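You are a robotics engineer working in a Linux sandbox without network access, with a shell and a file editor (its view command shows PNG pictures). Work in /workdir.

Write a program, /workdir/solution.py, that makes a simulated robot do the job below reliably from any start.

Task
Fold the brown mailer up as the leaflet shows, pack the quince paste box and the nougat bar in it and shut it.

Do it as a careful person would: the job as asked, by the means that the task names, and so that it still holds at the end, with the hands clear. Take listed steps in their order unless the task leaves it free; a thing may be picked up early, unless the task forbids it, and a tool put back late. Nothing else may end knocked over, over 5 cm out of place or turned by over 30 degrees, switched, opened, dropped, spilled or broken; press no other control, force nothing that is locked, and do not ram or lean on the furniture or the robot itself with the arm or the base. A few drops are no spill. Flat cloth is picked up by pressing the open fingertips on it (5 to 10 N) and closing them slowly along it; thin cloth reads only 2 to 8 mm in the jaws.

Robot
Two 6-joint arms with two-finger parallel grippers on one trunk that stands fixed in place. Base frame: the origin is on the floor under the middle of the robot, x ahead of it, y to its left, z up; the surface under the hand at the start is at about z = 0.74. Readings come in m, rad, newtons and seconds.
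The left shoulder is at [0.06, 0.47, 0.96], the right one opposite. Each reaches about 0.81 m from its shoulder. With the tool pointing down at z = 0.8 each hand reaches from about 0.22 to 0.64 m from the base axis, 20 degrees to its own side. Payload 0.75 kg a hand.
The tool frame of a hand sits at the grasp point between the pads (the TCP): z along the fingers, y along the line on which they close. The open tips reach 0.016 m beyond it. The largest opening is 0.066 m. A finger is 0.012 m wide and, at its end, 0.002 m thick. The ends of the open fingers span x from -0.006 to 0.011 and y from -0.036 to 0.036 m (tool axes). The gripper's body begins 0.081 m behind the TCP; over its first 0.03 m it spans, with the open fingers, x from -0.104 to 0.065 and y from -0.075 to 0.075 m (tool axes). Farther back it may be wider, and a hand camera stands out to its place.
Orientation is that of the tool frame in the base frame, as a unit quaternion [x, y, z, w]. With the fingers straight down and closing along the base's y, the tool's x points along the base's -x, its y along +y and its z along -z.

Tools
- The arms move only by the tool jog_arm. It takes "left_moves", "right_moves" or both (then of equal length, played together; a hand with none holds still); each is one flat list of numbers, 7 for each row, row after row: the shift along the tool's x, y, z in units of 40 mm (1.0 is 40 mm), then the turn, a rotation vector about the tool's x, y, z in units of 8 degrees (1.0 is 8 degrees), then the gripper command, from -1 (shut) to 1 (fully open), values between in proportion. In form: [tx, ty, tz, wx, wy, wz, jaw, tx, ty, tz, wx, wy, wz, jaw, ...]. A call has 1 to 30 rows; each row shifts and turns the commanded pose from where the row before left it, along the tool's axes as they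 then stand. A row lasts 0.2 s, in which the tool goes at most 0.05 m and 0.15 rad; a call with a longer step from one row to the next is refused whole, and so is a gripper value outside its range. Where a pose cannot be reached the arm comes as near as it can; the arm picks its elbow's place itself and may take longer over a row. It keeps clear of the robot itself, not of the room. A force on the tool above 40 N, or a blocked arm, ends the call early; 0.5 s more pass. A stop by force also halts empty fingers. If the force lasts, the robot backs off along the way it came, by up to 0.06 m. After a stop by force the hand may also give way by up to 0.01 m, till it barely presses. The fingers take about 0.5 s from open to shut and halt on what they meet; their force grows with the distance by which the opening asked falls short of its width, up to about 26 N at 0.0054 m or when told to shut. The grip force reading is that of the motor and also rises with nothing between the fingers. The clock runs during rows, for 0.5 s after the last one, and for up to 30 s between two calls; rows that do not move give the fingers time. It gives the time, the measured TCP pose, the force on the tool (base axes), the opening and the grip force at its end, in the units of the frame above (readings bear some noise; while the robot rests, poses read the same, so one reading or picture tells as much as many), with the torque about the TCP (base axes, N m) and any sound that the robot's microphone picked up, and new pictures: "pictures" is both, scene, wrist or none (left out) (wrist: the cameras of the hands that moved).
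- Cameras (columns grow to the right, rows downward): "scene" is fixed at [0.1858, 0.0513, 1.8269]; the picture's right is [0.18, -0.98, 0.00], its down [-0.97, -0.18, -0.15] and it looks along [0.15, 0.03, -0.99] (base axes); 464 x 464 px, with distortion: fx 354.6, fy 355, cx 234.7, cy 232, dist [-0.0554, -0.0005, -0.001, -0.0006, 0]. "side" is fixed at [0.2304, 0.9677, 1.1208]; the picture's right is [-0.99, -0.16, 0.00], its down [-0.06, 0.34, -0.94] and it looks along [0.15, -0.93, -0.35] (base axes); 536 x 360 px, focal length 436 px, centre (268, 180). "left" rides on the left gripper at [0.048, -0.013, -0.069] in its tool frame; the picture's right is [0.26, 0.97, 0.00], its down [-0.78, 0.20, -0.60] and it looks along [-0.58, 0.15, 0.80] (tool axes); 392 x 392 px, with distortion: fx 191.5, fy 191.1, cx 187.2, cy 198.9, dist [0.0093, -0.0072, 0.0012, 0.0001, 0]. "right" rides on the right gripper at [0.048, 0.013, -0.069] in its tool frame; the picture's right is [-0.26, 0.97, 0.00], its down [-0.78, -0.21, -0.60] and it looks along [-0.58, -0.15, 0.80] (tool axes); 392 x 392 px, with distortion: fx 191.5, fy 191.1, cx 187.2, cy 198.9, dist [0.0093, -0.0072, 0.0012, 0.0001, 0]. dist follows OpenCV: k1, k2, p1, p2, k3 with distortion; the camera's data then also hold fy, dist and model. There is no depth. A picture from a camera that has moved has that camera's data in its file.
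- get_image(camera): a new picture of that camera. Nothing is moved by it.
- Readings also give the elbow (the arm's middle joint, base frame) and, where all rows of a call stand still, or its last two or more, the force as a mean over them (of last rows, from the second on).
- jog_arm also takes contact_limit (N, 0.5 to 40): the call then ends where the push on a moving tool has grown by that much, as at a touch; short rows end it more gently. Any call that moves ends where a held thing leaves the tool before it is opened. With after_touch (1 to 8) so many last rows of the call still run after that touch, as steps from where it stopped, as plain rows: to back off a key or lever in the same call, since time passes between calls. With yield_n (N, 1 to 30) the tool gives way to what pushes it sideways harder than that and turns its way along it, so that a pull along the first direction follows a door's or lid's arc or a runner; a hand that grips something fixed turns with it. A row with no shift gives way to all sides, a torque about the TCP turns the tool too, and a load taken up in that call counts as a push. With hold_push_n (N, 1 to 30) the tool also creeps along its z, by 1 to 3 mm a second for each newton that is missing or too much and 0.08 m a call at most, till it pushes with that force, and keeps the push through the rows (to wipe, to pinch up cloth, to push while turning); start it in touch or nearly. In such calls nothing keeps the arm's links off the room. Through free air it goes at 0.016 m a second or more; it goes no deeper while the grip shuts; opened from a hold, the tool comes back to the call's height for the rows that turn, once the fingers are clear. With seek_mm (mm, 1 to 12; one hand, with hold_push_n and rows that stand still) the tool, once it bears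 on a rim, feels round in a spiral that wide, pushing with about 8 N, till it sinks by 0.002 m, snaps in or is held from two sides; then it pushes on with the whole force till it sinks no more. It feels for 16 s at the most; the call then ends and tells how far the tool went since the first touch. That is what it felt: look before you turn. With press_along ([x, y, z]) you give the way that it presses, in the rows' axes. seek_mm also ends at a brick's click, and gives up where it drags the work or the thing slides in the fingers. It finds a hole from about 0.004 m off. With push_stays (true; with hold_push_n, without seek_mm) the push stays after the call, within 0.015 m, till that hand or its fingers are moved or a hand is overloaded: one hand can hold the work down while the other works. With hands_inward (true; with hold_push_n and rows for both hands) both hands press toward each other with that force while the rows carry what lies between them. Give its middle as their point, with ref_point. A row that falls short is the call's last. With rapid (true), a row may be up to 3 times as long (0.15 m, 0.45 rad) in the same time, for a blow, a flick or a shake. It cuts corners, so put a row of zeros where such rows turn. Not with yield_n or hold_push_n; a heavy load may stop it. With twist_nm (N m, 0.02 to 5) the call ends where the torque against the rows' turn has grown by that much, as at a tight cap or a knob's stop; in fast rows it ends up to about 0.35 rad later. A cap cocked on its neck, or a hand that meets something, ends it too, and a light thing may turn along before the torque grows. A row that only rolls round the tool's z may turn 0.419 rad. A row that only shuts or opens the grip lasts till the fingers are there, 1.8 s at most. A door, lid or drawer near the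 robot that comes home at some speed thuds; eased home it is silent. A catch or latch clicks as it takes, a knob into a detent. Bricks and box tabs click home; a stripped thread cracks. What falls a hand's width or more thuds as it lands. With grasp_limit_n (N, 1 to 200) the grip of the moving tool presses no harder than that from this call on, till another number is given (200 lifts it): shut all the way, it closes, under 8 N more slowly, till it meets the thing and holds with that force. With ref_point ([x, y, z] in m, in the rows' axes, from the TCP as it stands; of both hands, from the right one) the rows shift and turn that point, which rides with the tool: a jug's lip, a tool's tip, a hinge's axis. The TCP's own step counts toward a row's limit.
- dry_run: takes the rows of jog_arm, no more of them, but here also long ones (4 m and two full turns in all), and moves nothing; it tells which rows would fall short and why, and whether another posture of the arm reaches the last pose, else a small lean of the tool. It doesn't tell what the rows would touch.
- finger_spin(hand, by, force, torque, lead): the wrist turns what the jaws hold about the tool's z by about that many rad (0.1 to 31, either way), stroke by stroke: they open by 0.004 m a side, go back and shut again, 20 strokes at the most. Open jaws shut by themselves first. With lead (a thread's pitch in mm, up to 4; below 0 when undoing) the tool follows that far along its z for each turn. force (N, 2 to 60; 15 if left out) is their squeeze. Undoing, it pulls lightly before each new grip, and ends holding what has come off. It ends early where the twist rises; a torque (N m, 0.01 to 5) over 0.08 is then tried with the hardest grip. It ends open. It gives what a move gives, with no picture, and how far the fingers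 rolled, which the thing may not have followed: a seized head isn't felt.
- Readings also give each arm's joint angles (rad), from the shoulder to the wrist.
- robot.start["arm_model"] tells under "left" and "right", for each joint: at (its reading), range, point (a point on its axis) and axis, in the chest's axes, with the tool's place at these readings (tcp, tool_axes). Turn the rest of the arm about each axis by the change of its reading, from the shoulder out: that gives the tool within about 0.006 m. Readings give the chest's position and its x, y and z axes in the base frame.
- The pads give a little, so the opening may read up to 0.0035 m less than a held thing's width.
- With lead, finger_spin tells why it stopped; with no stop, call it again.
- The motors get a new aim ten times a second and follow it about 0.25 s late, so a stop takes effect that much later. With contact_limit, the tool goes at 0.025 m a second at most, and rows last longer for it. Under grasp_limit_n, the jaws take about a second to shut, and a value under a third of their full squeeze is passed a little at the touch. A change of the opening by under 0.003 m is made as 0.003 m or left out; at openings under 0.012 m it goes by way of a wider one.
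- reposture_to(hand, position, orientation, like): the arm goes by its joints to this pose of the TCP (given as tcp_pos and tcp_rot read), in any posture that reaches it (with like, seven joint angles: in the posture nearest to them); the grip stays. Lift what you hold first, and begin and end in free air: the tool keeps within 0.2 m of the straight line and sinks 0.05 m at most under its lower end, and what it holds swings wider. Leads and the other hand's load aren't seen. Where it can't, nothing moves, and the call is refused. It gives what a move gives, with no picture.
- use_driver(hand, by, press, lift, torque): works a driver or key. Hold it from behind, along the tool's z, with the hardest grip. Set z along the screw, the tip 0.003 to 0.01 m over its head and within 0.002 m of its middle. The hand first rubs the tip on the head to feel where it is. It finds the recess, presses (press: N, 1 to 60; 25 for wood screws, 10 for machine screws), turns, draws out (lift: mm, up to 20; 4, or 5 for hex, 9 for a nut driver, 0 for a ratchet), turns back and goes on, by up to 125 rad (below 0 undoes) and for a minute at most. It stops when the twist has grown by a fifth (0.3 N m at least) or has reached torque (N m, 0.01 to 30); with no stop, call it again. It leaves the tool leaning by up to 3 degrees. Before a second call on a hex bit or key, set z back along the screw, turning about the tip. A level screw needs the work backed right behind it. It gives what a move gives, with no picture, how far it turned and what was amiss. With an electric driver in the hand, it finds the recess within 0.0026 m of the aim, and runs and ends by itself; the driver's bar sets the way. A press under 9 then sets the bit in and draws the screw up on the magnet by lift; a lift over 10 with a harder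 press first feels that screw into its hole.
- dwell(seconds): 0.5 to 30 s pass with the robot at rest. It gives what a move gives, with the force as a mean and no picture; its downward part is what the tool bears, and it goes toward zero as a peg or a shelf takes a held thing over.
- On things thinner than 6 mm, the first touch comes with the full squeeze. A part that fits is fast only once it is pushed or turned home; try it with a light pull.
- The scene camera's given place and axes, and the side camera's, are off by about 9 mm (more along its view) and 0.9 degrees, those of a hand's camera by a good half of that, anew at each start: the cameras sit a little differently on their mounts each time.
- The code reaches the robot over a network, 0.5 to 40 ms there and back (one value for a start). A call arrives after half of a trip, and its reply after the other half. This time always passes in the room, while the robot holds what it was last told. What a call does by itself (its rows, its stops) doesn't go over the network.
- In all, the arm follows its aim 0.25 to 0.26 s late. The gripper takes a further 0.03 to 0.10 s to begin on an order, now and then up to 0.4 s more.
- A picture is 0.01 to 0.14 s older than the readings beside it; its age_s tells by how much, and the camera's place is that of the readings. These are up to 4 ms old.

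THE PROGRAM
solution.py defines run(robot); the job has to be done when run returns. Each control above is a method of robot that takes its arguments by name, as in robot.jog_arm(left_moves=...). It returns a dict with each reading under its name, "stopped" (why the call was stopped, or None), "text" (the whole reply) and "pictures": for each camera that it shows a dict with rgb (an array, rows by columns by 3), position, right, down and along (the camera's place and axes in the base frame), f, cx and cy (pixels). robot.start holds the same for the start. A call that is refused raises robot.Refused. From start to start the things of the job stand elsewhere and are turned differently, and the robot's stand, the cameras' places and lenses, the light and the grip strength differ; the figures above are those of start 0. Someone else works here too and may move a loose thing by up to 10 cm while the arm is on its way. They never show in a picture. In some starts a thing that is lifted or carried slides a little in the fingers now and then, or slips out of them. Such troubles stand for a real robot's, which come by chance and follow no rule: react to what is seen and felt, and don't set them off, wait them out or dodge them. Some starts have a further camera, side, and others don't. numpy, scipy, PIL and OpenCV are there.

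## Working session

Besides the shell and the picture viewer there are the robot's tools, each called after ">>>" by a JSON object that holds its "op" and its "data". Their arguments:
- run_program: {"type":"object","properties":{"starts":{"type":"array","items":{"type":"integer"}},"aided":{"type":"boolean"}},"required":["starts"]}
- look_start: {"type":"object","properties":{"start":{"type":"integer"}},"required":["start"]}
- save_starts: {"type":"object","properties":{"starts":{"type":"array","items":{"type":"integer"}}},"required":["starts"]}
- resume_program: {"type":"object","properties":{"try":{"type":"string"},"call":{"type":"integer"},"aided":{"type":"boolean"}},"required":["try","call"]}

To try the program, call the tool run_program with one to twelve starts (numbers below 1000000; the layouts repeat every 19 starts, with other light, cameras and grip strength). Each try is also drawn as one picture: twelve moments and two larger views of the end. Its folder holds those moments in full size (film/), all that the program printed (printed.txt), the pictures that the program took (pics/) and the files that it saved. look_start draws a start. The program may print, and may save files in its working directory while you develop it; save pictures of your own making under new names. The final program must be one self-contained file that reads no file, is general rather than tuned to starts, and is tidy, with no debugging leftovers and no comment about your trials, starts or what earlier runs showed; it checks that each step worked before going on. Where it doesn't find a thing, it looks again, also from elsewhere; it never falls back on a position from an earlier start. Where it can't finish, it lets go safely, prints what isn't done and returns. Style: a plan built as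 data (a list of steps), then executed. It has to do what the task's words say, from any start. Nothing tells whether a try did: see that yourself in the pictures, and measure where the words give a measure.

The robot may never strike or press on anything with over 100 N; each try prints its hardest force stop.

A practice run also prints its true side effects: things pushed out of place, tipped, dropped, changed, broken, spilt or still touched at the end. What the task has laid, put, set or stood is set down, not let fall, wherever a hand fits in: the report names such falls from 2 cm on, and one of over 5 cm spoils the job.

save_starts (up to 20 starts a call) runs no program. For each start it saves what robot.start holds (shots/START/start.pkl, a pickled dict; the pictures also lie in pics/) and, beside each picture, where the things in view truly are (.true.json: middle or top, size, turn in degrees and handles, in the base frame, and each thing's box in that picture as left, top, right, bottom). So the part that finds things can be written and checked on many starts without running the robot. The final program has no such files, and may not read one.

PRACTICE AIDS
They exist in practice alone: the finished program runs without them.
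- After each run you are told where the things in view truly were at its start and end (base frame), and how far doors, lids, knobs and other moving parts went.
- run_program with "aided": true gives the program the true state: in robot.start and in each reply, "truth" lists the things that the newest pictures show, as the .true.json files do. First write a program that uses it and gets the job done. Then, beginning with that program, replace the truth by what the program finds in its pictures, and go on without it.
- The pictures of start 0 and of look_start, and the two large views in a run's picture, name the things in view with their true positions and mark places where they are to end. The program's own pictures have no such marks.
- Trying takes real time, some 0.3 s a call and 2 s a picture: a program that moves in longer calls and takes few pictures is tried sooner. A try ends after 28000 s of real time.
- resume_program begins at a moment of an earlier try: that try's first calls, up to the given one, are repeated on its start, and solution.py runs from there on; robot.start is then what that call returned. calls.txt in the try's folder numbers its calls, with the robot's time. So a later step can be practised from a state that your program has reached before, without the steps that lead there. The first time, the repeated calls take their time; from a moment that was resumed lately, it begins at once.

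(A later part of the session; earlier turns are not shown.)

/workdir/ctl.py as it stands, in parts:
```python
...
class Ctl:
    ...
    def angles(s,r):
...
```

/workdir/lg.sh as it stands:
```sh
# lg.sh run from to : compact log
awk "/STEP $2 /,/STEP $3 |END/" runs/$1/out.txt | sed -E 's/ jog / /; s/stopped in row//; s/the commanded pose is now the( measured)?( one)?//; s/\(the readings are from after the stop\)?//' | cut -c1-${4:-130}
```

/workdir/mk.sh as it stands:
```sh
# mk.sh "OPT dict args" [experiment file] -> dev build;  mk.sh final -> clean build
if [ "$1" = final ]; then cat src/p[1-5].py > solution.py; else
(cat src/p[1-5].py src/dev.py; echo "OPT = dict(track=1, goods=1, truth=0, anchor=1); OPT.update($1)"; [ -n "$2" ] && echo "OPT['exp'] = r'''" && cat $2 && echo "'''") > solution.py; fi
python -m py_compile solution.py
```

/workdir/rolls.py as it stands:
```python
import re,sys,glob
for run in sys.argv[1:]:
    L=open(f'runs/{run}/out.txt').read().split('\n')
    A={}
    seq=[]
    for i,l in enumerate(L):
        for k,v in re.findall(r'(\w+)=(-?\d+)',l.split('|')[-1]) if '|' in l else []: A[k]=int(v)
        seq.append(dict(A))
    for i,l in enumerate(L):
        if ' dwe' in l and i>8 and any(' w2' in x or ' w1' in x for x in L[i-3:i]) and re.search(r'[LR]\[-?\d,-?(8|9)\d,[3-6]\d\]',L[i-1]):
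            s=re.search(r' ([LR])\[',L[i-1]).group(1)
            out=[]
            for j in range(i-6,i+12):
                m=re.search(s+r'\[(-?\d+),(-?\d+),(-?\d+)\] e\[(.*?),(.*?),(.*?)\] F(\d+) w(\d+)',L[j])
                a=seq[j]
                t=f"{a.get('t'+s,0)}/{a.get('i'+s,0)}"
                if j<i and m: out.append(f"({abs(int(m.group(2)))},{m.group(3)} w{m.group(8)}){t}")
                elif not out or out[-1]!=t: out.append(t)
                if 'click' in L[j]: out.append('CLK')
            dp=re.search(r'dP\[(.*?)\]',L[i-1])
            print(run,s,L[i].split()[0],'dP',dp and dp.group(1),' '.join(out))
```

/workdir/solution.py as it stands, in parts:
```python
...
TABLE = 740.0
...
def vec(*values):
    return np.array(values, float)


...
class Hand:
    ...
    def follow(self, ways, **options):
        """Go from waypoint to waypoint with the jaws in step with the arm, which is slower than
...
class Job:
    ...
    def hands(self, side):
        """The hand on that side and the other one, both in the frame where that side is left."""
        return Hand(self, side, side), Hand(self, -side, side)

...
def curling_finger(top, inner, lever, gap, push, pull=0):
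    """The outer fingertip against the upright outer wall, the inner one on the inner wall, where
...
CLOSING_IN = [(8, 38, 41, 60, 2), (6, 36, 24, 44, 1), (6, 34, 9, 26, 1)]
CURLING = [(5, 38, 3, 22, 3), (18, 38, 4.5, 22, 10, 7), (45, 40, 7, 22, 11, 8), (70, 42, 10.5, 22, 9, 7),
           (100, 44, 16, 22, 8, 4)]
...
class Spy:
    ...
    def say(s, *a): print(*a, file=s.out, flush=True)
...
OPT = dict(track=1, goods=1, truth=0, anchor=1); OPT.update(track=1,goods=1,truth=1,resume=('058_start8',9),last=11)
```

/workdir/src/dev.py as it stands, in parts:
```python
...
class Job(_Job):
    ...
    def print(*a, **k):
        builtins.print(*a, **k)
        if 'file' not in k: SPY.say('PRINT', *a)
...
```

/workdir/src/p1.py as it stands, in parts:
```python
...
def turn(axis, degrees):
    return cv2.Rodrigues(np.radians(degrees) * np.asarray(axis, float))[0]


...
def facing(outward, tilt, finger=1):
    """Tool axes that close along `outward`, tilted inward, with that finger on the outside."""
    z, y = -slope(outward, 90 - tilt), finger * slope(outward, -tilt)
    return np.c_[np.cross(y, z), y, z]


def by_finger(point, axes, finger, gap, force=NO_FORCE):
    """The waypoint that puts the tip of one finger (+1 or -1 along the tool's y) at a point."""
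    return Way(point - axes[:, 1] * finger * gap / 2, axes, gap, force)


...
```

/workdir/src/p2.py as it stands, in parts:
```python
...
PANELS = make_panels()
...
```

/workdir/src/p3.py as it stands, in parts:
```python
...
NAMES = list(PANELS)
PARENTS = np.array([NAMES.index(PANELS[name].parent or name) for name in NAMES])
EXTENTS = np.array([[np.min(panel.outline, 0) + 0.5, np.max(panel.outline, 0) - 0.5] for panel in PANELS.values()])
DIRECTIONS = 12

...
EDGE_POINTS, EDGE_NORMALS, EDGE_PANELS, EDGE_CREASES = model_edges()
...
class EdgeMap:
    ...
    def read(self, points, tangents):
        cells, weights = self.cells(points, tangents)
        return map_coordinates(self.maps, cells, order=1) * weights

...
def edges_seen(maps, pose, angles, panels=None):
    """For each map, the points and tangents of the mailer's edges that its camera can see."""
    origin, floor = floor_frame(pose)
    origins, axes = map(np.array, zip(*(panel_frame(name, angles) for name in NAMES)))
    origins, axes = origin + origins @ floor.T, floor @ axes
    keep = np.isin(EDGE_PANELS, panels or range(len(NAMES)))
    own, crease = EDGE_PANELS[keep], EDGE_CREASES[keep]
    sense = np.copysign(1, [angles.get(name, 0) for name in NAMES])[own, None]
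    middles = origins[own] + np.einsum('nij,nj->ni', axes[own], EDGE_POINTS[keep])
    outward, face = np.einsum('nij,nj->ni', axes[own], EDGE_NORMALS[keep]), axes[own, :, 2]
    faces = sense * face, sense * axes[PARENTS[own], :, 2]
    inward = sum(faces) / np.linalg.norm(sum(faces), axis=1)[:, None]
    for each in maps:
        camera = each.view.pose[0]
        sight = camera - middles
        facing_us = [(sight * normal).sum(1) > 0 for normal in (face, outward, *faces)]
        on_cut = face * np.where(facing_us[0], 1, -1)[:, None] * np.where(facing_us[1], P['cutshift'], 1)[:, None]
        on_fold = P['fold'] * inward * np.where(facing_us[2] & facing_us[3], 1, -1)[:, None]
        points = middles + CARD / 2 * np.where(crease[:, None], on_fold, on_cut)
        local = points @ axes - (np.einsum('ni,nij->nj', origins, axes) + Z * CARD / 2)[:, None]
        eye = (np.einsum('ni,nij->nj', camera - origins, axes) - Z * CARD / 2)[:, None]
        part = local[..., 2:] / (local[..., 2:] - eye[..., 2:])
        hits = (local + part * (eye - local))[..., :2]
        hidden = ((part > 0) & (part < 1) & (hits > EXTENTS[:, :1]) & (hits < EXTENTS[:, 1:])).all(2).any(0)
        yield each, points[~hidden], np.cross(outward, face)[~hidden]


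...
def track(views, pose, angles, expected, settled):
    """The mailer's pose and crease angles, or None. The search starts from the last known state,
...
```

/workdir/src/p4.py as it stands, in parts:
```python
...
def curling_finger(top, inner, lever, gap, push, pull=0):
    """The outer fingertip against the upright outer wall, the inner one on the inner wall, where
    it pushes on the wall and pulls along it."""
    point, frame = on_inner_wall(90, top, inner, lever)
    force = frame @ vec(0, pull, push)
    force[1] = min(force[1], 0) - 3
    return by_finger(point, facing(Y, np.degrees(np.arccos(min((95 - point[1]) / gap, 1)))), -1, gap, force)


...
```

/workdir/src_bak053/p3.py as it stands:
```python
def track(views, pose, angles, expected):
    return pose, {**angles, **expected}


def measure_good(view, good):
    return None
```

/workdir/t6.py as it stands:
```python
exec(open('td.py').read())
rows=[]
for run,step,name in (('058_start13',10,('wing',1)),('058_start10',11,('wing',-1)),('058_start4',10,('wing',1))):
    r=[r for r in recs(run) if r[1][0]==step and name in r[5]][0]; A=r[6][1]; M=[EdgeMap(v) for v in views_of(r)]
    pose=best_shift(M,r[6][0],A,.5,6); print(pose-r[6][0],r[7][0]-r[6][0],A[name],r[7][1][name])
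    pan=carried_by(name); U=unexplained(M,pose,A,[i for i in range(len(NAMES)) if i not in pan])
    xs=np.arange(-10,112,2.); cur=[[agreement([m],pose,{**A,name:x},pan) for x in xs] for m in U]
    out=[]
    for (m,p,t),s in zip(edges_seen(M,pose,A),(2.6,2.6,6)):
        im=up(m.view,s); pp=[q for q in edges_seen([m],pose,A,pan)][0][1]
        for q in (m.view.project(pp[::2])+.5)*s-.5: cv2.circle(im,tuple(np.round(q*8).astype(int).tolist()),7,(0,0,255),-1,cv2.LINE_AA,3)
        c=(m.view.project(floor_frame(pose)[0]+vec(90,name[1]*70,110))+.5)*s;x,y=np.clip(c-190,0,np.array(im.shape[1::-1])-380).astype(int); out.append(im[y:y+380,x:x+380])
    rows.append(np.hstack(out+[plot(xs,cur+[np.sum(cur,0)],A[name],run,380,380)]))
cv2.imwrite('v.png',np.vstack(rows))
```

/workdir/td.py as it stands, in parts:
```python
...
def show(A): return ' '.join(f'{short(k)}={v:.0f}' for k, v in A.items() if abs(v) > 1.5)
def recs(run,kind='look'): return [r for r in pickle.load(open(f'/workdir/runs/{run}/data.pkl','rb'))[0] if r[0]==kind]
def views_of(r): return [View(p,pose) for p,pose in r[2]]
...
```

>>> {"op": "resume_program", "data": {"try": "058_start8", "call": 388, "aided": true}}

```text
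start 8: the program ran to its end; ended at 1234 s after 111 calls; force stops 1, the hardest at 40 N; side effects: none; picture: runs/059_start8/film.png
truly, at the start (base frame, m): brown mailer middle [0.298, -0.03, 0.741], turned -90.0 degrees; quince paste box middle [0.371, -0.422, 0.749], turned -34.0 degrees; brown mailer inside top [0.302, -0.03, 0.743], turned -90.0 degrees; nougat bar middle [0.309, 0.357, 0.749], turned -95.0 degrees; brown mailer right back ear middle [0.385, -0.145, 0.741], turned to 0.0 degrees (shut 90.0, open 0.0); brown mailer right outer wall middle [0.298, -0.155, 0.741], turned to -0.0 degrees (shut 90.0, open 0.0); brown mailer right wall top middle [0.298, -0.19, 0.741], turned to 0.0 degrees (shut 90.0, open 0.0); brown mailer right lid wing middle [0.473, -0.135, 0.741], turned to 0.0 degrees (shut 90.0, open 0.0); brown mailer right inner wall middle [0.298, -0.224, 0.741], turned to 0.0 degrees (shut 90.0, open 0.0); brown mailer back wall middle [0.386, -0.03, 0.741], turned to -0.0 degrees (shut 90.0, open 0.0); brown mailer lid middle [0.472, -0.03, 0.741], turned to -0.0 degrees (shut 90.0, open 0.0); brown mailer right front ear middle [0.211, -0.145, 0.741], turned to -0.0 degrees (shut 90.0, open 0.0); brown mailer left outer wall middle [0.298, 0.095, 0.741], turned to -0.0 degrees (shut 90.0, open 0.0); brown mailer left wall top middle [0.298, 0.13, 0.741], turned to 0.0 degrees (shut 90.0, open 0.0); brown mailer left front ear middle [0.211, 0.085, 0.741], turned to -0.0 degrees (shut 90.0, open 0.0); brown mailer front wall middle [0.21, -0.03, 0.741], turned to 0.0 degrees (shut 90.0, open 0.0)
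truly, at the end (base frame, m): brown mailer middle [0.376, -0.017, 0.741], turned -93.0 degrees; quince paste box middle [0.371, -0.422, 0.749], turned -34.0 degrees; brown mailer inside top [0.38, -0.017, 0.743], turned -93.0 degrees; nougat bar middle [0.309, 0.357, 0.749], turned -95.0 degrees; brown mailer right lid wing middle [0.456, -0.102, 0.858], turned to 93.9 degrees (shut 90.0, open 0.0); brown mailer left lid wing middle [0.465, 0.058, 0.858], turned to 96.6 degrees (shut 90.0, open 0.0); brown mailer right wall top middle [0.371, -0.107, 0.805], turned to 90.2 degrees (shut 90.0, open 0.0); brown mailer left wall top middle [0.381, 0.073, 0.804], turned to 91.9 degrees (shut 90.0, open 0.0); brown mailer right back ear middle [0.402, -0.108, 0.772], turned to 89.5 degrees (shut 90.0, open 0.0); brown mailer left back ear middle [0.413, 0.071, 0.772], turned to 89.5 degrees (shut 90.0, open 0.0); brown mailer right outer wall middle [0.371, -0.11, 0.773], turned to 89.6 degrees (shut 90.0, open 0.0); brown mailer left outer wall middle [0.381, 0.077, 0.773], turned to 89.6 degrees (shut 90.0, open 0.0); brown mailer right inner wall middle [0.371, -0.103, 0.774], turned to 89.2 degrees (shut 90.0, open 0.0); brown mailer left inner wall middle [0.381, 0.07, 0.773], turned to 87.4 degrees (shut 90.0, open 0.0); brown mailer right front ear middle [0.34, -0.105, 0.772], turned to 89.5 degrees (shut 90.0, open 0.0); brown mailer left front ear middle [0.35, 0.075, 0.772], turned to 89.5 degrees (shut 90.0, open 0.0)
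truly, parts that move: brown mailer right back ear turns from 90 (shut) to 0 (open) degrees: 0 at the start, -78.8 to 145 on the way, 89.5 at the end; brown mailer right outer wall turns from 90 (shut) to 0 (open) degrees: -0 at the start, -0.1 to 90.4 on the way, 89.6 at the end; brown mailer right wall top turns from 90 (shut) to 0 (open) degrees: 0 at the start, -0.1 to 99.9 on the way, 90.2 at the end; brown mailer right lid wing turns from 90 (shut) to 0 (open) degrees: 0 at the start, -0.5 to 161.1 on the way, 93.9 at the end; brown mailer right inner wall turns from 90 (shut) to 0 (open) degrees: 0 at the start, 0 to 106.8 on the way, 89.2 at the end; brown mailer back wall turns from 90 (shut) to 0 (open) degrees: -0 at the start, -0.1 to 162.9 on the way, 90.2 at the end; brown mailer lid turns from 90 (shut) to 0 (open) degrees: -0 at the start, -86.7 to 0.1 on the way, -50.6 at the end; brown mailer right front ear turns from 90 (shut) to 0 (open) degrees: -0 at the start, -48.7 to 142.7 on the way, 89.5 at the end
The mailer is folded, packed and shut.
```

```bash
cd /workdir; python rolls.py 059_start8; sh lg.sh 059_start8 9 12 140 | grep -v " rep " | sed -n '18,200p'
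```

```text
059_start8 R 430 dP None (91,67 w26)4/34 (93,66 w21)2/28 (91,64 w22)14/40 (88,63 w18)40/59 (85,59 w20)63/52 (85,45 w21)99/52 99/52 99/59 73/107 76/105 80/99
DIFF [0.  1.1 0. ] tL=87/92
  408 1001s L[5,59,159] e[5.4,21.6,8.8] F7 w14 | 
  409 1003s L[1,36,150] e[0.9,-1.5,0.0] F6 w14 | 
  410 1004s L[-3,34,12] e[-2.8,-2.5,0.2] F3 w14 | 
  411 1006s L[-3,35,4] e[-2.9,-2.4,2.3] F34 w14 | 
  412 1006s L[-3,34,4] e[-2.8,-2.6,2.3] F32 w14 | 
  413 1010s R[-3,-249,84] e[-2.8,0.3,0.6] F2 w0 | 
  414 1011s R[1,-241,7] e[0.7,-1.9,-0.2] F5 w0 | 
  415 1013s R[1,-214,4] e[1.3,0.7,0.8] F4 w0 | 
  416 1014s R[1,-204,26] e[0.5,1.2,0.3] F4 w0 | oR=3 tR=3 iR=34
  417 1016s R[1,-188,47] e[0.7,1.9,0.8] F5 w0 | oR=10 tR=7 iR=42
  418 1018s R[1,-167,68] e[1.2,1.1,1.1] F4 w0 | oR=21 tR=10 iR=49
  419 1020s R[-1,-157,73] e[-1.5,-0.4,-0.6] F3 w30 | oR=35
  420 1022s R[0,-132,77] e[0.2,1.1,2.5] F4 w58 | oR=53
  421 1024s R[0,-101,76] e[0.1,1.5,-0.3] F5 w61 | beR=88 oR=70 iR=54 feR=87
  422 1026s R[2,-78,74] e[2.2,1.6,-1.1] F9 w62 | beR=90 oR=90 tR=6 iR=41 feR=90
  423 1028s R[-1,-86,70] e[-0.9,0.4,0.1] F4 w44 | iR=36
  424 1030s R[-1,-91,67] e[-1.0,0.5,0.3] F3 w26 | tR=4 iR=34
  425 1031s R[-1,-93,66] e[-0.9,0.6,2.6] F16 w21 | tR=2 iR=28
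  426 1032s R[-1,-91,64] e[-0.7,1.0,-0.4] F9 w22 | tR=14 iR=40
  427 1035s R[0,-88,63] e[0.3,0.6,-0.1] F11 w18 | tR=40 iR=59
  428 1037s R[-1,-85,59] e[-0.6,0.9,0.7] F5 w20 | tR=63 iR=52
  429 1038s R[-1,-85,45] e[-1.1,0.5,-1.2] F9 w21 | tR=99
  430 1048s dwe | 
  431 1050s R[0,-83,40] e[0.4,1.4,2.6] F13 w21 | 
  432 1052s R[2,-84,34] e[2.5,1.3,7.5] F16 w21 | iR=59
  433 1053s R[2,-82,30] e[1.8,0.6,1.1] F5 w24 | 
  434 1054s R[0,-80,21] e[0.0,0.7,1.5] F4 w30 | 
  435 1057s R[-1,-89,25] e[-0.7,1.0,2.2] F14 w8 | tR=73 iR=107
  436 1058s R[0,-89,25] e[0.1,1.0,12.7] F28 w8 | 
  437 1059s R[0,-89,25] e[0.2,0.8,12.6] F31 w8 | 
  438 1060s R[0,-89,25] e[-0.1,0.7,9.5] F5 w8 | tR=76 iR=105
  439 1063s R[1,-90,120] e[1.0,-0.7,-0.1] F3 w33 | tR=80 iR=99
  440 1065s L[2,34,153] e[1.6,-3.3,1.1] F3 w14 | 
  441 1066s L[4,198,202] e[3.8,-2.1,2.2] F6 w14 | 
  442 1070s R[1,-89,121] e[0.7,-1.1,0.9] F7 w60 | 
  444 1072s R[0,-89,75] e[0.0,-1.4,-0.4] F2 w60 | 
  445 1074s R[0,-89,66] e[-0.2,-0.8,0.5] F9 w60 HEARD click, click | tR=91 iR=89
  446 1076s R[0,-87,152] e[0.1,0.9,1.7] F3 w60 | 
  447 1082s L[47,213,211] e[-2.7,-2.0,-3.8] F5 w66 R[44,-196,205] e[-6.5,19.1,-9.8] F7 w66 | 
  448 1084s L[51,215,212] e[1.1,-0.2,-3.1] F6 w66 R[50,-216,214] e[-0.2,-0.9,-0.5] F7 w66 | 
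SEEN [376.5 -13.6  -2.6] F=89 B=90 L=-50 T=3 feL=90 beL=90 wL=3 oL=90 tL=92 iL=87 feR=88 beR=90 wR=9 oR=92 tR=89 iR=87 11s
STEP 10 fold a wing in call 453 t=1085
  454 1100s R[-5,-19,150] e[0.3,0.7,0.3] F9 w0 | 
  455 1102s R[-4,-20,11] e[0.9,-0.0,-1.1] F2 w0 | 
  456 1104s R[-5,-20,3] e[0.2,0.3,1.2] F29 w0 | 
  457 1104s R[-5,-20,3] e[0.1,0.3,1.3] F27 w0 | 
  458 1108s L[132,185,126] e[0.4,0.5,0.2] F8 w43 | 
  459 1109s L[103,107,101] e[-0.5,0.2,-2.3] F3 w43 | 
  460 1111s L[103,107,99] e[-0.5,-0.2,-3.5] F7 w2 | 
  461 1116s L[87,79,121] e[-1.4,-1.8,-0.7] F10 w2 | wL=90
  462 1124s dwe | 
  463 1126s L[90,96,118] e[-1.1,-0.8,-1.1] F9 w2 | wL=55
  464 1129s L[80,130,171] e[-2.1,-0.0,-1.2] F8 w23 | wL=52
  465 1131s L[96,160,113] e[-1.0,-0.4,-1.1] F5 w31 | 
  466 1138s L[93,55,116] e[-9.5,4.7,8.9] F9 w36 | L=-48 wL=130
  467 1141s L[101,46,109] e[-1.2,-4.2,1.0] F7 w14 | wL=164
  468 1152s dwe | L=-51
  469 1155s L[86,174,127] e[-0.8,-0.7,0.2] F7 w64 | wL=97
  470 1158s R[-7,-19,151] e[-2.4,0.7,-0.7] F4 w0 | 
  471 1161s L[50,215,214] e[-0.3,-0.2,-1.4] F8 w64 R[51,-215,214] e[1.3,0.3,-1.2] F6 w66 | 
SEEN [375.5 -13.1  -2.8] F=89 B=90 L=-49 T=4 feL=90 beL=90 wL=2 oL=90 tL=92 iL=87 feR=90 beR=90 wR=8 oR=90 tR=90 iR=89 5s
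DIFF [-1.   0.5 -0.2] wL=2/97
STEP 11 fold a wing in call 476 t=1163
  477 1172s L[-4,21,151] e[0.7,0.6,1.0] F8 w0 | 
  478 1174s L[-6,21,9] e[-0.7,1.4,-2.9] F2 w0 | 
  479 1175s L[-5,21,3] e[-0.3,0.7,1.4] F28 w0 | 
  480 1176s L[-5,21,3] e[-0.3,0.7,1.4] F28 w0 | 
  481 1179s R[121,-185,141] e[0.8,-1.8,1.0] F6 w43 | 
  482 1180s R[102,-107,107] e[1.6,0.1,0.5] F7 w43 | 
  483 1182s R[103,-105,107] e[2.6,1.3,-0.1] F5 w2 | 
  484 1187s R[88,-80,124] e[1.3,0.7,0.9] F8 w2 | wR=91
  485 1194s dwe | 
  486 1197s R[90,-96,120] e[0.9,0.8,0.7] F9 w2 | wR=54
  487 1200s R[79,-130,171] e[-0.7,-0.7,-1.7] F6 w23 | wR=52
  488 1202s R[96,-161,115] e[0.1,-0.9,0.5] F6 w31 | 
  489 1208s R[94,-57,118] e[-7.6,-7.2,9.6] F9 w36 | wR=130
  490 1212s R[102,-48,110] e[0.8,1.9,2.1] F8 w15 | wR=160
  491 1223s dwe | 
  492 1226s R[85,-175,127] e[-0.7,-0.3,-0.0] F6 w64 | wR=94
  493 1228s L[-8,19,152] e[-2.8,-1.3,-0.1] F4 w0 | 
  494 1232s L[51,216,215] e[1.1,0.8,-0.1] F7 w66 R[50,-215,215] e[-0.2,-0.4,0.3] F7 w64 | 
SEEN [375.  -14.1  -2.8] F=90 B=91 L=-50 feL=90 beL=90 wL=98 oL=90 tL=92 iL=87 feR=90 beR=90 wR=98 oR=90 tR=90 iR=89 5s
PRINT The mailer is folded, packed and shut.
END 499 1233.5 30.269196498
```

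```bash
cd /workdir && cat > e_curl.py <<'E'
job.pose = SPY.P + vec(0, OPT['dy'], 0); SPY.say('P', SPY.P)
TABLE0 = TABLE
work, other = job.hands(-1)
def up(w): return w._replace(point=w.point + OPT['dz'] * Z)
work.follow([up(curling_finger(*each)) for each in CLOSING_IN + CURLING], step=6, sweep=4)
E
sh mk.sh "resume=('059_start8',9,421),dy=3.5,dz=0" e_curl.py; tail -8 solution.py
```

```text
OPT = dict(track=1, goods=1, truth=0, anchor=1); OPT.update(resume=('059_start8',9,421),dy=3.5,dz=0)
OPT['exp'] = r'''
job.pose = SPY.P + vec(0, OPT['dy'], 0); SPY.say('P', SPY.P)
TABLE0 = TABLE
work, other = job.hands(-1)
def up(w): return w._replace(point=w.point + OPT['dz'] * Z)
work.follow([up(curling_finger(*each)) for each in CLOSING_IN + CURLING], step=6, sweep=4)
'''
```

>>> {"op": "resume_program", "data": {"try": "059_start8", "call": 421, "aided": true}}

```text
start 8: the program ran to its end; ended at 1040 s after 10 calls; force stops 0; side effects: gift box is still touched; gift box right side is still touched; gift box right inner is still touched; picture: runs/060_start8/film.png
truly, at the start (base frame, m): brown mailer middle [0.298, -0.03, 0.741], turned -90.0 degrees; quince paste box middle [0.371, -0.422, 0.749], turned -34.0 degrees; brown mailer inside top [0.302, -0.03, 0.743], turned -90.0 degrees; nougat bar middle [0.309, 0.357, 0.749], turned -95.0 degrees; brown mailer right back ear middle [0.385, -0.145, 0.741], turned to 0.0 degrees (shut 90.0, open 0.0); brown mailer right outer wall middle [0.298, -0.155, 0.741], turned to -0.0 degrees (shut 90.0, open 0.0); brown mailer right wall top middle [0.298, -0.19, 0.741], turned to 0.0 degrees (shut 90.0, open 0.0); brown mailer right lid wing middle [0.473, -0.135, 0.741], turned to 0.0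 degrees (shut 90.0, open 0.0); brown mailer right inner wall middle [0.298, -0.224, 0.741], turned to 0.0 degrees (shut 90.0, open 0.0); brown mailer back wall middle [0.386, -0.03, 0.741], turned to -0.0 degrees (shut 90.0, open 0.0); brown mailer lid middle [0.472, -0.03, 0.741], turned to -0.0 degrees (shut 90.0, open 0.0); brown mailer right front ear middle [0.211, -0.145, 0.741], turned to -0.0 degrees (shut 90.0, open 0.0); brown mailer left outer wall middle [0.298, 0.095, 0.741], turned to -0.0 degrees (shut 90.0, open 0.0); brown mailer left wall top middle [0.298, 0.13, 0.741], turned to 0.0 degrees (shut 90.0, open 0.0); brown mailer left front ear middle [0.211, 0.085, 0.741], turned to -0.0 degrees (shut 90.0, open 0.0); brown mailer front wall middle [0.21, -0.03, 0.741], turned to 0.0 degrees (shut 90.0, open 0.0)
truly, at the end (base frame, m): brown mailer middle [0.378, -0.015, 0.741], turned -93.0 degrees; quince paste box middle [0.371, -0.422, 0.749], turned -34.0 degrees; brown mailer inside top [0.382, -0.016, 0.743], turned -93.0 degrees; nougat bar middle [0.309, 0.357, 0.749], turned -95.0 degrees; brown mailer right wall top middle [0.374, -0.105, 0.806], turned to 69.7 degrees (shut 90.0, open 0.0); brown mailer right outer wall middle [0.374, -0.108, 0.773], turned to 90.4 degrees (shut 90.0, open 0.0); brown mailer right inner wall middle [0.375, -0.087, 0.779], turned to 81.7 degrees (shut 90.0, open 0.0); brown mailer right back ear middle [0.405, -0.107, 0.772], turned to 90.0 degrees (shut 90.0, open 0.0); brown mailer right front ear middle [0.341, -0.104, 0.772], turned to 90.0 degrees (shut 90.0, open 0.0); brown mailer left inner wall middle [0.382, 0.071, 0.773], turned to 87.3 degrees (shut 90.0, open 0.0); brown mailer left outer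 wall middle [0.383, 0.078, 0.773], turned to 89.6 degrees (shut 90.0, open 0.0); brown mailer left front ear middle [0.35, 0.076, 0.772], turned to 89.5 degrees (shut 90.0, open 0.0); brown mailer left back ear middle [0.414, 0.073, 0.772], turned to 89.5 degrees (shut 90.0, open 0.0); brown mailer left wall top middle [0.383, 0.075, 0.804], turned to 92.1 degrees (shut 90.0, open 0.0); brown mailer front wall middle [0.321, -0.013, 0.773], turned to 88.3 degrees (shut 90.0, open 0.0); brown mailer back wall middle [0.435, -0.018, 0.773], turned to 89.4 degrees (shut 90.0, open 0.0)
truly, parts that move: brown mailer right back ear turns from 90 (shut) to 0 (open) degrees: 0 at the start, 0 to 95.3 on the way, 90 at the end; brown mailer right outer wall turns from 90 (shut) to 0 (open) degrees: -0 at the start, -0.1 to 90.5 on the way, 90.4 at the end; brown mailer right wall top turns from 90 (shut) to 0 (open) degrees: 0 at the start, -0.1 to 69.7 on the way, 69.7 at the end; brown mailer right lid wing turns from 90 (shut) to 0 (open) degrees: 0 at the start, 0 to 9.1 on the way, 9.1 at the end; brown mailer right inner wall turns from 90 (shut) to 0 (open) degrees: 0 at the start, 0 to 81.7 on the way, 81.7 at the end; brown mailer back wall turns from 90 (shut) to 0 (open) degrees: -0 at the start, -0 to 89.5 on the way, 89.4 at the end; brown mailer lid turns from 90 (shut) to 0 (open) degrees: -0 at the start, -50.7 to -0 on the way, -50.5 at the end; brown mailer right front ear turns from 90 (shut) to 0 (open) degrees: -0 at the start, -0 to 95.2 on the way, 90 at the end
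```

```bash
cd /workdir; cut -c1-120 runs/060_start8/out.txt
```

```text
P [377.5 -12.6  -2.6]
  422 1026s jog R[3,-81,73] e[2.8,-1.6,-1.9] F13 w62 dP[0, -4, 0] | beR=90 oR=90 tR=6 wR=9 iR=42 B=90 L=-50 feR=90 oL=90
  423 1028s jog R[1,-89,69] e[1.2,-2.6,-0.8] F6 w44 dP[0, -4, 0] | iR=38
  424 1030s jog R[2,-94,67] e[2.4,-2.7,0.1] F8 w26 dP[0, -4, 0] | tR=4 iR=34
  425 1031s jog R[2,-96,65] e[2.2,-2.9,1.4] F18 w22 dP[0, -4, 0] | tR=2 iR=29
  426 1032s jog R[2,-94,64] e[2.3,-2.0,-0.2] F13 w23 dP[0, -4, 0] | beR=95 tR=12 iR=40 feR=94
  427 1035s jog R[3,-90,62] e[2.6,-1.4,-0.5] F14 w23 dP[0, -4, 0] | tR=37 iR=49
  428 1036s jog R[2,-88,59] e[2.1,-2.1,0.9] F2 w23 STOP stopped in row 4 (right hand): the held thing left the tool; the
  429 1038s jog L[-3,31,5] e[-2.2,-2.6,2.8] F10 w14 R[1,-87,58] e[0.7,-1.6,-0.8] F1 w23 STOP stopped in row 3 (right han
  430 1039s jog L[-3,31,4] e[-2.2,-2.8,2.4] F27 w14 R[1,-87,58] e[0.8,-1.4,-0.9] F5 w23 dP[0, -4, 0] | 
  431 1040s jog R[1,-87,42] e[0.6,-1.9,-3.7] F9 w23 dP[0, -4, 0] | tR=70 iR=82
END 431 1040.0 0.7601327
```

```bash
cd /workdir && sh mk.sh "resume=('059_start8',9,421),dy=-2,dz=-2.5" e_curl.py
```

```text
(no output)
```

>>> {"op": "resume_program", "data": {"try": "059_start8", "call": 421, "aided": true}}

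```text
start 8: the program ran to its end; ended at 1038 s after 8 calls; force stops 0; side effects: gift box is still touched; gift box right inner is still touched; picture: runs/061_start8/film.png
truly, at the start (base frame, m): brown mailer middle [0.298, -0.03, 0.741], turned -90.0 degrees; quince paste box middle [0.371, -0.422, 0.749], turned -34.0 degrees; brown mailer inside top [0.302, -0.03, 0.743], turned -90.0 degrees; nougat bar middle [0.309, 0.357, 0.749], turned -95.0 degrees; brown mailer right back ear middle [0.385, -0.145, 0.741], turned to 0.0 degrees (shut 90.0, open 0.0); brown mailer right outer wall middle [0.298, -0.155, 0.741], turned to -0.0 degrees (shut 90.0, open 0.0); brown mailer right wall top middle [0.298, -0.19, 0.741], turned to 0.0 degrees (shut 90.0, open 0.0); brown mailer right lid wing middle [0.473, -0.135, 0.741], turned to 0.0 degrees (shut 90.0, open 0.0); brown mailer right inner wall middle [0.298, -0.224, 0.741], turned to 0.0 degrees (shut 90.0, open 0.0); brown mailer back wall middle [0.386, -0.03, 0.741], turned to -0.0 degrees (shut 90.0, open 0.0); brown mailer lid middle [0.472, -0.03, 0.741], turned to -0.0 degrees (shut 90.0, open 0.0); brown mailer right front ear middle [0.211, -0.145, 0.741], turned to -0.0 degrees (shut 90.0, open 0.0); brown mailer left outer wall middle [0.298, 0.095, 0.741], turned to -0.0 degrees (shut 90.0, open 0.0); brown mailer left wall top middle [0.298, 0.13, 0.741], turned to 0.0 degrees (shut 90.0, open 0.0); brown mailer left front ear middle [0.211, 0.085, 0.741], turned to -0.0 degrees (shut 90.0, open 0.0); brown mailer front wall middle [0.21, -0.03, 0.741], turned to 0.0 degrees (shut 90.0, open 0.0)
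truly, at the end (base frame, m): brown mailer middle [0.378, -0.015, 0.741], turned -93.0 degrees; quince paste box middle [0.371, -0.422, 0.749], turned -34.0 degrees; brown mailer inside top [0.382, -0.016, 0.743], turned -93.0 degrees; nougat bar middle [0.309, 0.357, 0.749], turned -95.0 degrees; brown mailer right wall top middle [0.373, -0.106, 0.804], turned to 98.0 degrees (shut 90.0, open 0.0); brown mailer right outer wall middle [0.373, -0.109, 0.773], turned to 88.8 degrees (shut 90.0, open 0.0); brown mailer right inner wall middle [0.374, -0.087, 0.777], turned to 52.1 degrees (shut 90.0, open 0.0); brown mailer right front ear middle [0.341, -0.104, 0.772], turned to 89.4 degrees (shut 90.0, open 0.0); brown mailer left inner wall middle [0.382, 0.071, 0.773], turned to 87.3 degrees (shut 90.0, open 0.0); brown mailer left front ear middle [0.35, 0.076, 0.772], turned to 89.5 degrees (shut 90.0, open 0.0); brown mailer front wall middle [0.321, -0.013, 0.773], turned to 88.3 degrees (shut 90.0, open 0.0); brown mailer back wall middle [0.435, -0.018, 0.773], turned to 89.5 degrees (shut 90.0, open 0.0); brown mailer right lid wing middle [0.47, -0.125, 0.842], turned to 9.1 degrees (shut 90.0, open 0.0); brown mailer lid middle [0.478, -0.02, 0.839], turned to -50.5 degrees (shut 90.0, open 0.0); brown mailer left lid wing middle [0.483, 0.085, 0.839], turned to 0.3 degrees (shut 90.0, open 0.0); brown mailer tuck flap middle [0.542, -0.024, 0.891], turned to 0.1 degrees (shut 90.0, open 0.0)
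truly, parts that move: brown mailer right back ear turns from 90 (shut) to 0 (open) degrees: 0 at the start, 0 to 0 on the way, 0 at the end; brown mailer right outer wall turns from 90 (shut) to 0 (open) degrees: -0 at the start, -0 to 90.5 on the way, 88.8 at the end; brown mailer right wall top turns from 90 (shut) to 0 (open) degrees: 0 at the start, 0 to 98 on the way, 98 at the end; brown mailer right lid wing turns from 90 (shut) to 0 (open) degrees: 0 at the start, 0 to 9.1 on the way, 9.1 at the end; brown mailer right inner wall turns from 90 (shut) to 0 (open) degrees: 0 at the start, 0 to 56.4 on the way, 52.1 at the end; brown mailer back wall turns from 90 (shut) to 0 (open) degrees: -0 at the start, -0 to 89.5 on the way, 89.5 at the end; brown mailer lid turns from 90 (shut) to 0 (open) degrees: -0 at the start, -50.5 to -0 on the way, -50.5 at the end; brown mailer right front ear turns from 90 (shut) to 0 (open) degrees: -0 at the start, -0 to 90.7 on the way, 89.4 at the end
```

```bash
cd /workdir; cut -c1-120 runs/061_start8/out.txt; sh mk.sh "resume=('059_start8',9,421),dy=0,dz=2.5" e_curl.py
```

```text
P [377.5 -12.6  -2.6]
  422 1026s jog R[1,-77,72] e[1.5,2.7,-0.4] F6 w61 dP[0, 2, 0] | beR=88 oR=90 tR=7 wR=9 iR=43 B=90 L=-50 feR=90 oL=90 tL
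  423 1028s jog R[-2,-85,68] e[-1.7,0.8,0.9] F5 w44 dP[0, 2, 0] | iR=40
  424 1030s jog R[-2,-90,66] e[-1.5,1.3,1.8] F5 w26 | tR=4 iR=35
  425 1031s jog R[0,-91,64] e[-0.4,2.4,2.4] F10 w23 | iR=32
  426 1032s jog R[-1,-89,64] e[-0.6,2.3,1.6] F8 w22 | tR=14 iR=39
  427 1035s jog R[0,-86,62] e[0.0,2.4,1.8] F13 w18 dP[0, 2, 0] | tR=44 iR=56
  428 1037s jog R[-1,-84,58] e[-0.9,2.0,1.7] F3 w24 dP[0, 2, 0] | tR=67 iR=48
  429 1038s jog R[-3,-84,41] e[-2.6,1.6,-2.1] F6 w24 dP[0, 2, 0] | tR=98 iR=52
END 429 1038.2 0.831320979
```

>>> {"op": "resume_program", "data": {"try": "059_start8", "call": 421, "aided": true}}

```text
start 8: the program ran to its end; ended at 1038 s after 8 calls; force stops 0; side effects: gift box is still touched; gift box right side is still touched; gift box right inner is still touched; picture: runs/062_start8/film.png
truly, at the start (base frame, m): brown mailer middle [0.298, -0.03, 0.741], turned -90.0 degrees; quince paste box middle [0.371, -0.422, 0.749], turned -34.0 degrees; brown mailer inside top [0.302, -0.03, 0.743], turned -90.0 degrees; nougat bar middle [0.309, 0.357, 0.749], turned -95.0 degrees; brown mailer right back ear middle [0.385, -0.145, 0.741], turned to 0.0 degrees (shut 90.0, open 0.0); brown mailer right outer wall middle [0.298, -0.155, 0.741], turned to -0.0 degrees (shut 90.0, open 0.0); brown mailer right wall top middle [0.298, -0.19, 0.741], turned to 0.0 degrees (shut 90.0, open 0.0); brown mailer right lid wing middle [0.473, -0.135, 0.741], turned to 0.0 degrees (shut 90.0, open 0.0); brown mailer right inner wall middle [0.298, -0.224, 0.741], turned to 0.0 degrees (shut 90.0, open 0.0); brown mailer back wall middle [0.386, -0.03, 0.741], turned to -0.0 degrees (shut 90.0, open 0.0); brown mailer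 lid middle [0.472, -0.03, 0.741], turned to -0.0 degrees (shut 90.0, open 0.0); brown mailer right front ear middle [0.211, -0.145, 0.741], turned to -0.0 degrees (shut 90.0, open 0.0); brown mailer left outer wall middle [0.298, 0.095, 0.741], turned to -0.0 degrees (shut 90.0, open 0.0); brown mailer left wall top middle [0.298, 0.13, 0.741], turned to 0.0 degrees (shut 90.0, open 0.0); brown mailer left front ear middle [0.211, 0.085, 0.741], turned to -0.0 degrees (shut 90.0, open 0.0); brown mailer front wall middle [0.21, -0.03, 0.741], turned to 0.0 degrees (shut 90.0, open 0.0)
truly, at the end (base frame, m): brown mailer middle [0.378, -0.015, 0.741], turned -93.0 degrees; quince paste box middle [0.371, -0.422, 0.749], turned -34.0 degrees; brown mailer inside top [0.382, -0.016, 0.743], turned -93.0 degrees; nougat bar middle [0.309, 0.357, 0.749], turned -95.0 degrees; brown mailer right wall top middle [0.374, -0.106, 0.804], turned to 93.3 degrees (shut 90.0, open 0.0); brown mailer right outer wall middle [0.373, -0.109, 0.773], turned to 89.4 degrees (shut 90.0, open 0.0); brown mailer right inner wall middle [0.375, -0.084, 0.78], turned to 49.8 degrees (shut 90.0, open 0.0); brown mailer right front ear middle [0.341, -0.104, 0.772], turned to 89.5 degrees (shut 90.0, open 0.0); brown mailer left inner wall middle [0.382, 0.071, 0.773], turned to 87.3 degrees (shut 90.0, open 0.0); brown mailer left front ear middle [0.35, 0.076, 0.772], turned to 89.5 degrees (shut 90.0, open 0.0); brown mailer front wall middle [0.321, -0.012, 0.773], turned to 88.3 degrees (shut 90.0, open 0.0); brown mailer back wall middle [0.435, -0.018, 0.773], turned to 89.4 degrees (shut 90.0, open 0.0); brown mailer right lid wing middle [0.471, -0.125, 0.842], turned to 9.1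 degrees (shut 90.0, open 0.0); brown mailer lid middle [0.478, -0.02, 0.839], turned to -50.4 degrees (shut 90.0, open 0.0); brown mailer left lid wing middle [0.483, 0.085, 0.839], turned to 0.3 degrees (shut 90.0, open 0.0); brown mailer tuck flap middle [0.542, -0.023, 0.891], turned to 0.1 degrees (shut 90.0, open 0.0)
truly, parts that move: brown mailer right back ear turns from 90 (shut) to 0 (open) degrees: 0 at the start, 0 to 0 on the way, 0 at the end; brown mailer right outer wall turns from 90 (shut) to 0 (open) degrees: -0 at the start, -0 to 90.5 on the way, 89.4 at the end; brown mailer right wall top turns from 90 (shut) to 0 (open) degrees: 0 at the start, 0 to 93.3 on the way, 93.3 at the end; brown mailer right lid wing turns from 90 (shut) to 0 (open) degrees: 0 at the start, 0 to 9.1 on the way, 9.1 at the end; brown mailer right inner wall turns from 90 (shut) to 0 (open) degrees: 0 at the start, 0 to 54 on the way, 49.8 at the end; brown mailer back wall turns from 90 (shut) to 0 (open) degrees: -0 at the start, -0 to 89.5 on the way, 89.4 at the end; brown mailer lid turns from 90 (shut) to 0 (open) degrees: -0 at the start, -50.5 to -0 on the way, -50.4 at the end; brown mailer right front ear turns from 90 (shut) to 0 (open) degrees: -0 at the start, -0 to 92.1 on the way, 89.5 at the end
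```

```bash
cd /workdir; cut -c1-120 runs/062_start8/out.txt
```

```text
P [377.5 -12.6  -2.6]
  422 1026s jog R[1,-78,77] e[1.3,1.6,-0.8] F8 w61 | beR=88 oR=90 tR=6 wR=9 iR=39 B=90 L=-50 feR=90 oL=90 tL=92 feL=90 F
  423 1028s jog R[-1,-86,73] e[-1.5,0.5,0.2] F4 w44 | tR=4 iR=34
  424 1030s jog R[0,-91,69] e[-0.2,0.6,-0.4] F3 w26 | iR=30
  425 1031s jog R[0,-93,68] e[0.1,0.6,1.8] F12 w22 | tR=2
  426 1033s jog R[-1,-91,66] e[-0.5,1.0,-1.2] F9 w23 | tR=10 iR=37
  427 1035s jog R[0,-87,64] e[-0.2,1.7,-1.1] F9 w23 | tR=30 iR=50 feR=92
  428 1037s jog R[-1,-84,61] e[-0.7,1.3,0.2] F5 w22 | tR=53 feR=90
  429 1038s jog R[-1,-85,47] e[-1.1,0.7,-1.7] F7 w22 | tR=93
END 429 1038.1 0.803002929
```

```bash
cd /workdir && python - <<'E'
s=open('/workdir/src/p4.py').read()
s=s.replace("""    return by_finger(point, facing(Y, np.degrees(np.arccos(min((95 - point[1]) / gap, 1)))), -1, gap, force)""",
"""    tilt = np.degrees(np.arccos(min((95 - point[1]) / gap, 1)))
    return by_finger(point + 1.5 * Y, facing(Y, tilt), -1, gap, force)""")
open('/workdir/src/p4.py','w').write(s)
s=open('/workdir/t6.py').read()
s=s.replace("(('058_start13',10,('wing',1)),('058_start10',11,('wing',-1)),('058_start4',10,('wing',1)))","(('059_start8',10,('wing',1)),('058_start13',10,('wing',1)),('058_start10',11,('wing',-1)),('058_start4',10,('wing',1)))")
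open('/workdir/t6.py','w').write(s)
E
export OMP_NUM_THREADS=1; python t6.py
```

```text
[-1.  -0.5 -0.2] [-1.   0.5 -0.2] 96.7 2.3
[-2.  -0.5  0.6] [-2.4 -0.7  0.6] 83.5 84.0
[-1.5 -1.  -0.4] [-2.1 -1.3 -0.3] 87.3 9.0
[0.  0.5 0.2] [0.4 1.6 0.2] 82.5 85.0
```

View /workdir/v.png

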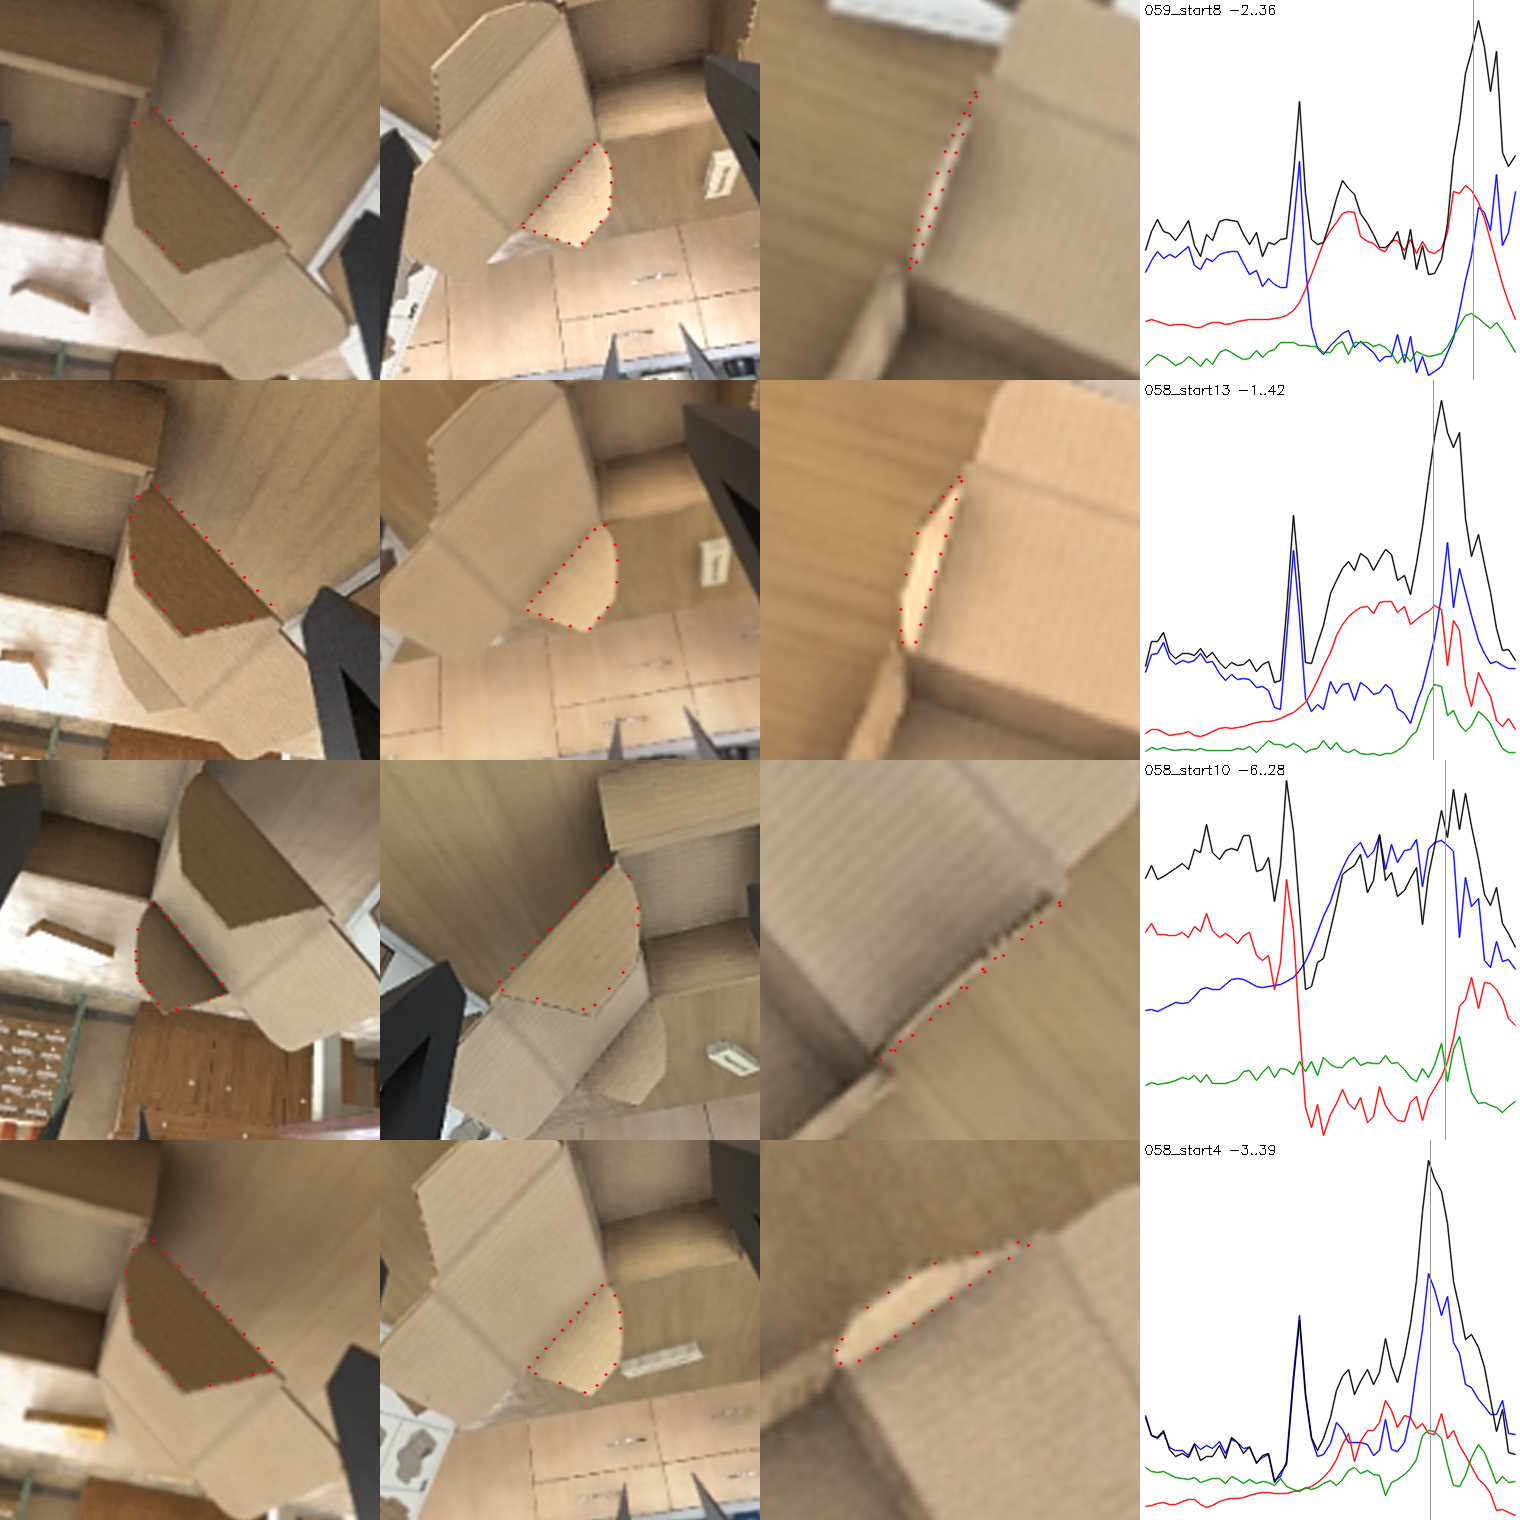

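```bash
cd /workdir && export OMP_NUM_THREADS=1 && cp src/p3.py p3_v2.py && cat > t12.py <<'E'
exec(open('td.py').read())
r=[r for r in recs('059_start8') if r[1][0]==10][0]
_,step,raw,pose,A,exp,true,est=r
print(pose,show(A),exp)
_bb=best_bend
def best_bend(maps,pose,angles,anchors,name,reach,fineness=1):
    o=_bb(maps,pose,angles,anchors,name,reach,fineness)
    if name==('wing',1) or abs(o[name]-angles[name])>2: print(name,reach,pose,angles[name],o[name])
    return o
_w=whole_agreement
def whole_agreement(m,p,a):
    v=_w(m,p,a); print('whole',p,show(a),v); return v
print(track(views_of(r),pose,A,exp,[]))
E
python t12.py | cut -c1-200
```

```text
[377.5 -13.6  -2.6] F=89 B=90 L=-50 feL=90 beL=90 oL=90 tL=92 iL=87 feR=90 beR=90 wR=9 oR=90 tR=90 iR=89 {('wing', 1): 92}
('wing', 1) 170 [375.5 -13.6  -3. ] 0.3 -3.7
('wing', 1) 170 [375.5 -13.6  -3. ] 92 2.0
whole [375.5 -13.6  -3. ] F=89 B=90 L=-50 feL=90 beL=90 wL=-4 oL=90 tL=92 iL=87 feR=90 beR=90 wR=9 oR=90 tR=90 iR=89 154.33136169585185
whole [375.5 -13.6  -3. ] F=89 B=90 L=-50 feL=90 beL=90 wL=2 oL=90 tL=92 iL=87 feR=90 beR=90 wR=9 oR=90 tR=90 iR=89 153.67378299372533
('wing', 1) 16 [375.5 -13.6  -3. ] -3.7 2.3
('front ear', -1) 16 [375.5 -13.6  -3. ] 89.5 85.5
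('wing', 1) 0 [375.5 -13.6  -3. ] 2.3 2.3
('wing', 1) 2 [375.5 -13.6  -3. ] 2.3 2.3
('wing', 1) 2 [375.5 -13.6  -2.8] 2.3 3.3
(array([375.5, -13.6,  -2.8]), {'front': np.float64(89.3), 'back': np.float64(89.0), 'lid': np.float64(-48.9), 'tuck': np.float64(3.1), ('front ear', 1): np.float64(89.5), ('back ear', 1): np.float64(
```

```bash
cd /workdir && export OMP_NUM_THREADS=1 && python - <<'E'
s=open('src/p3.py').read()
s=s.replace("""EXTENTS = np.array([[np.min(panel.outline, 0) + 0.5, np.max(panel.outline, 0) - 0.5] for panel in PANELS.values()])
""","""COMPASS = np.array([(turn(Z, angle) @ X)[:2] for angle in range(0, 360, 45)]).T
EXTENTS = np.array([[(panel.outline @ COMPASS).max(0) - 0.5] for panel in PANELS.values()])
""")
s=s.replace("""    keep = np.isin(EDGE_PANELS, panels or range(len(NAMES)))
""","""    keep = np.isin(np.where(EDGE_CREASES, PARENTS[EDGE_PANELS], EDGE_PANELS), panels or range(len(NAMES)))
""")
s=s.replace("""        hidden = ((part > 0) & (part < 1) & (hits > EXTENTS[:, :1]) & (hits < EXTENTS[:, 1:])).all(2).any(0)
""","""        hidden = ((part[..., 0] > 1e-6) & (part[..., 0] < 1) & (hits @ COMPASS < EXTENTS).all(2))
        hidden = (hidden & (crease | (own != np.arange(len(NAMES))[:, None]))).any(0)
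""")
open('src/p3.py','w').write(s)
E
python t6.py; R=056_start11,056_start5,057_start6,058_start10,058_start13,058_start4,058_start8,059_start8; time python t5.py $R 2>&1 | cut -c1-150
```

```text
[-1.  -0.5 -0.2] [-1.   0.5 -0.2] 96.7 2.3
[-2.  -0.5  0.6] [-2.4 -0.7  0.6] 83.5 84.0
[-1.5 -0.5 -0.4] [-2.1 -1.3 -0.3] 87.3 9.0
[0.  0.5 0.2] [0.4 1.6 0.2] 82.5 85.0
Still running in the background as job /tmp/bash_jobs.1000/6a7c6387cfe7 (pid 10527).
```

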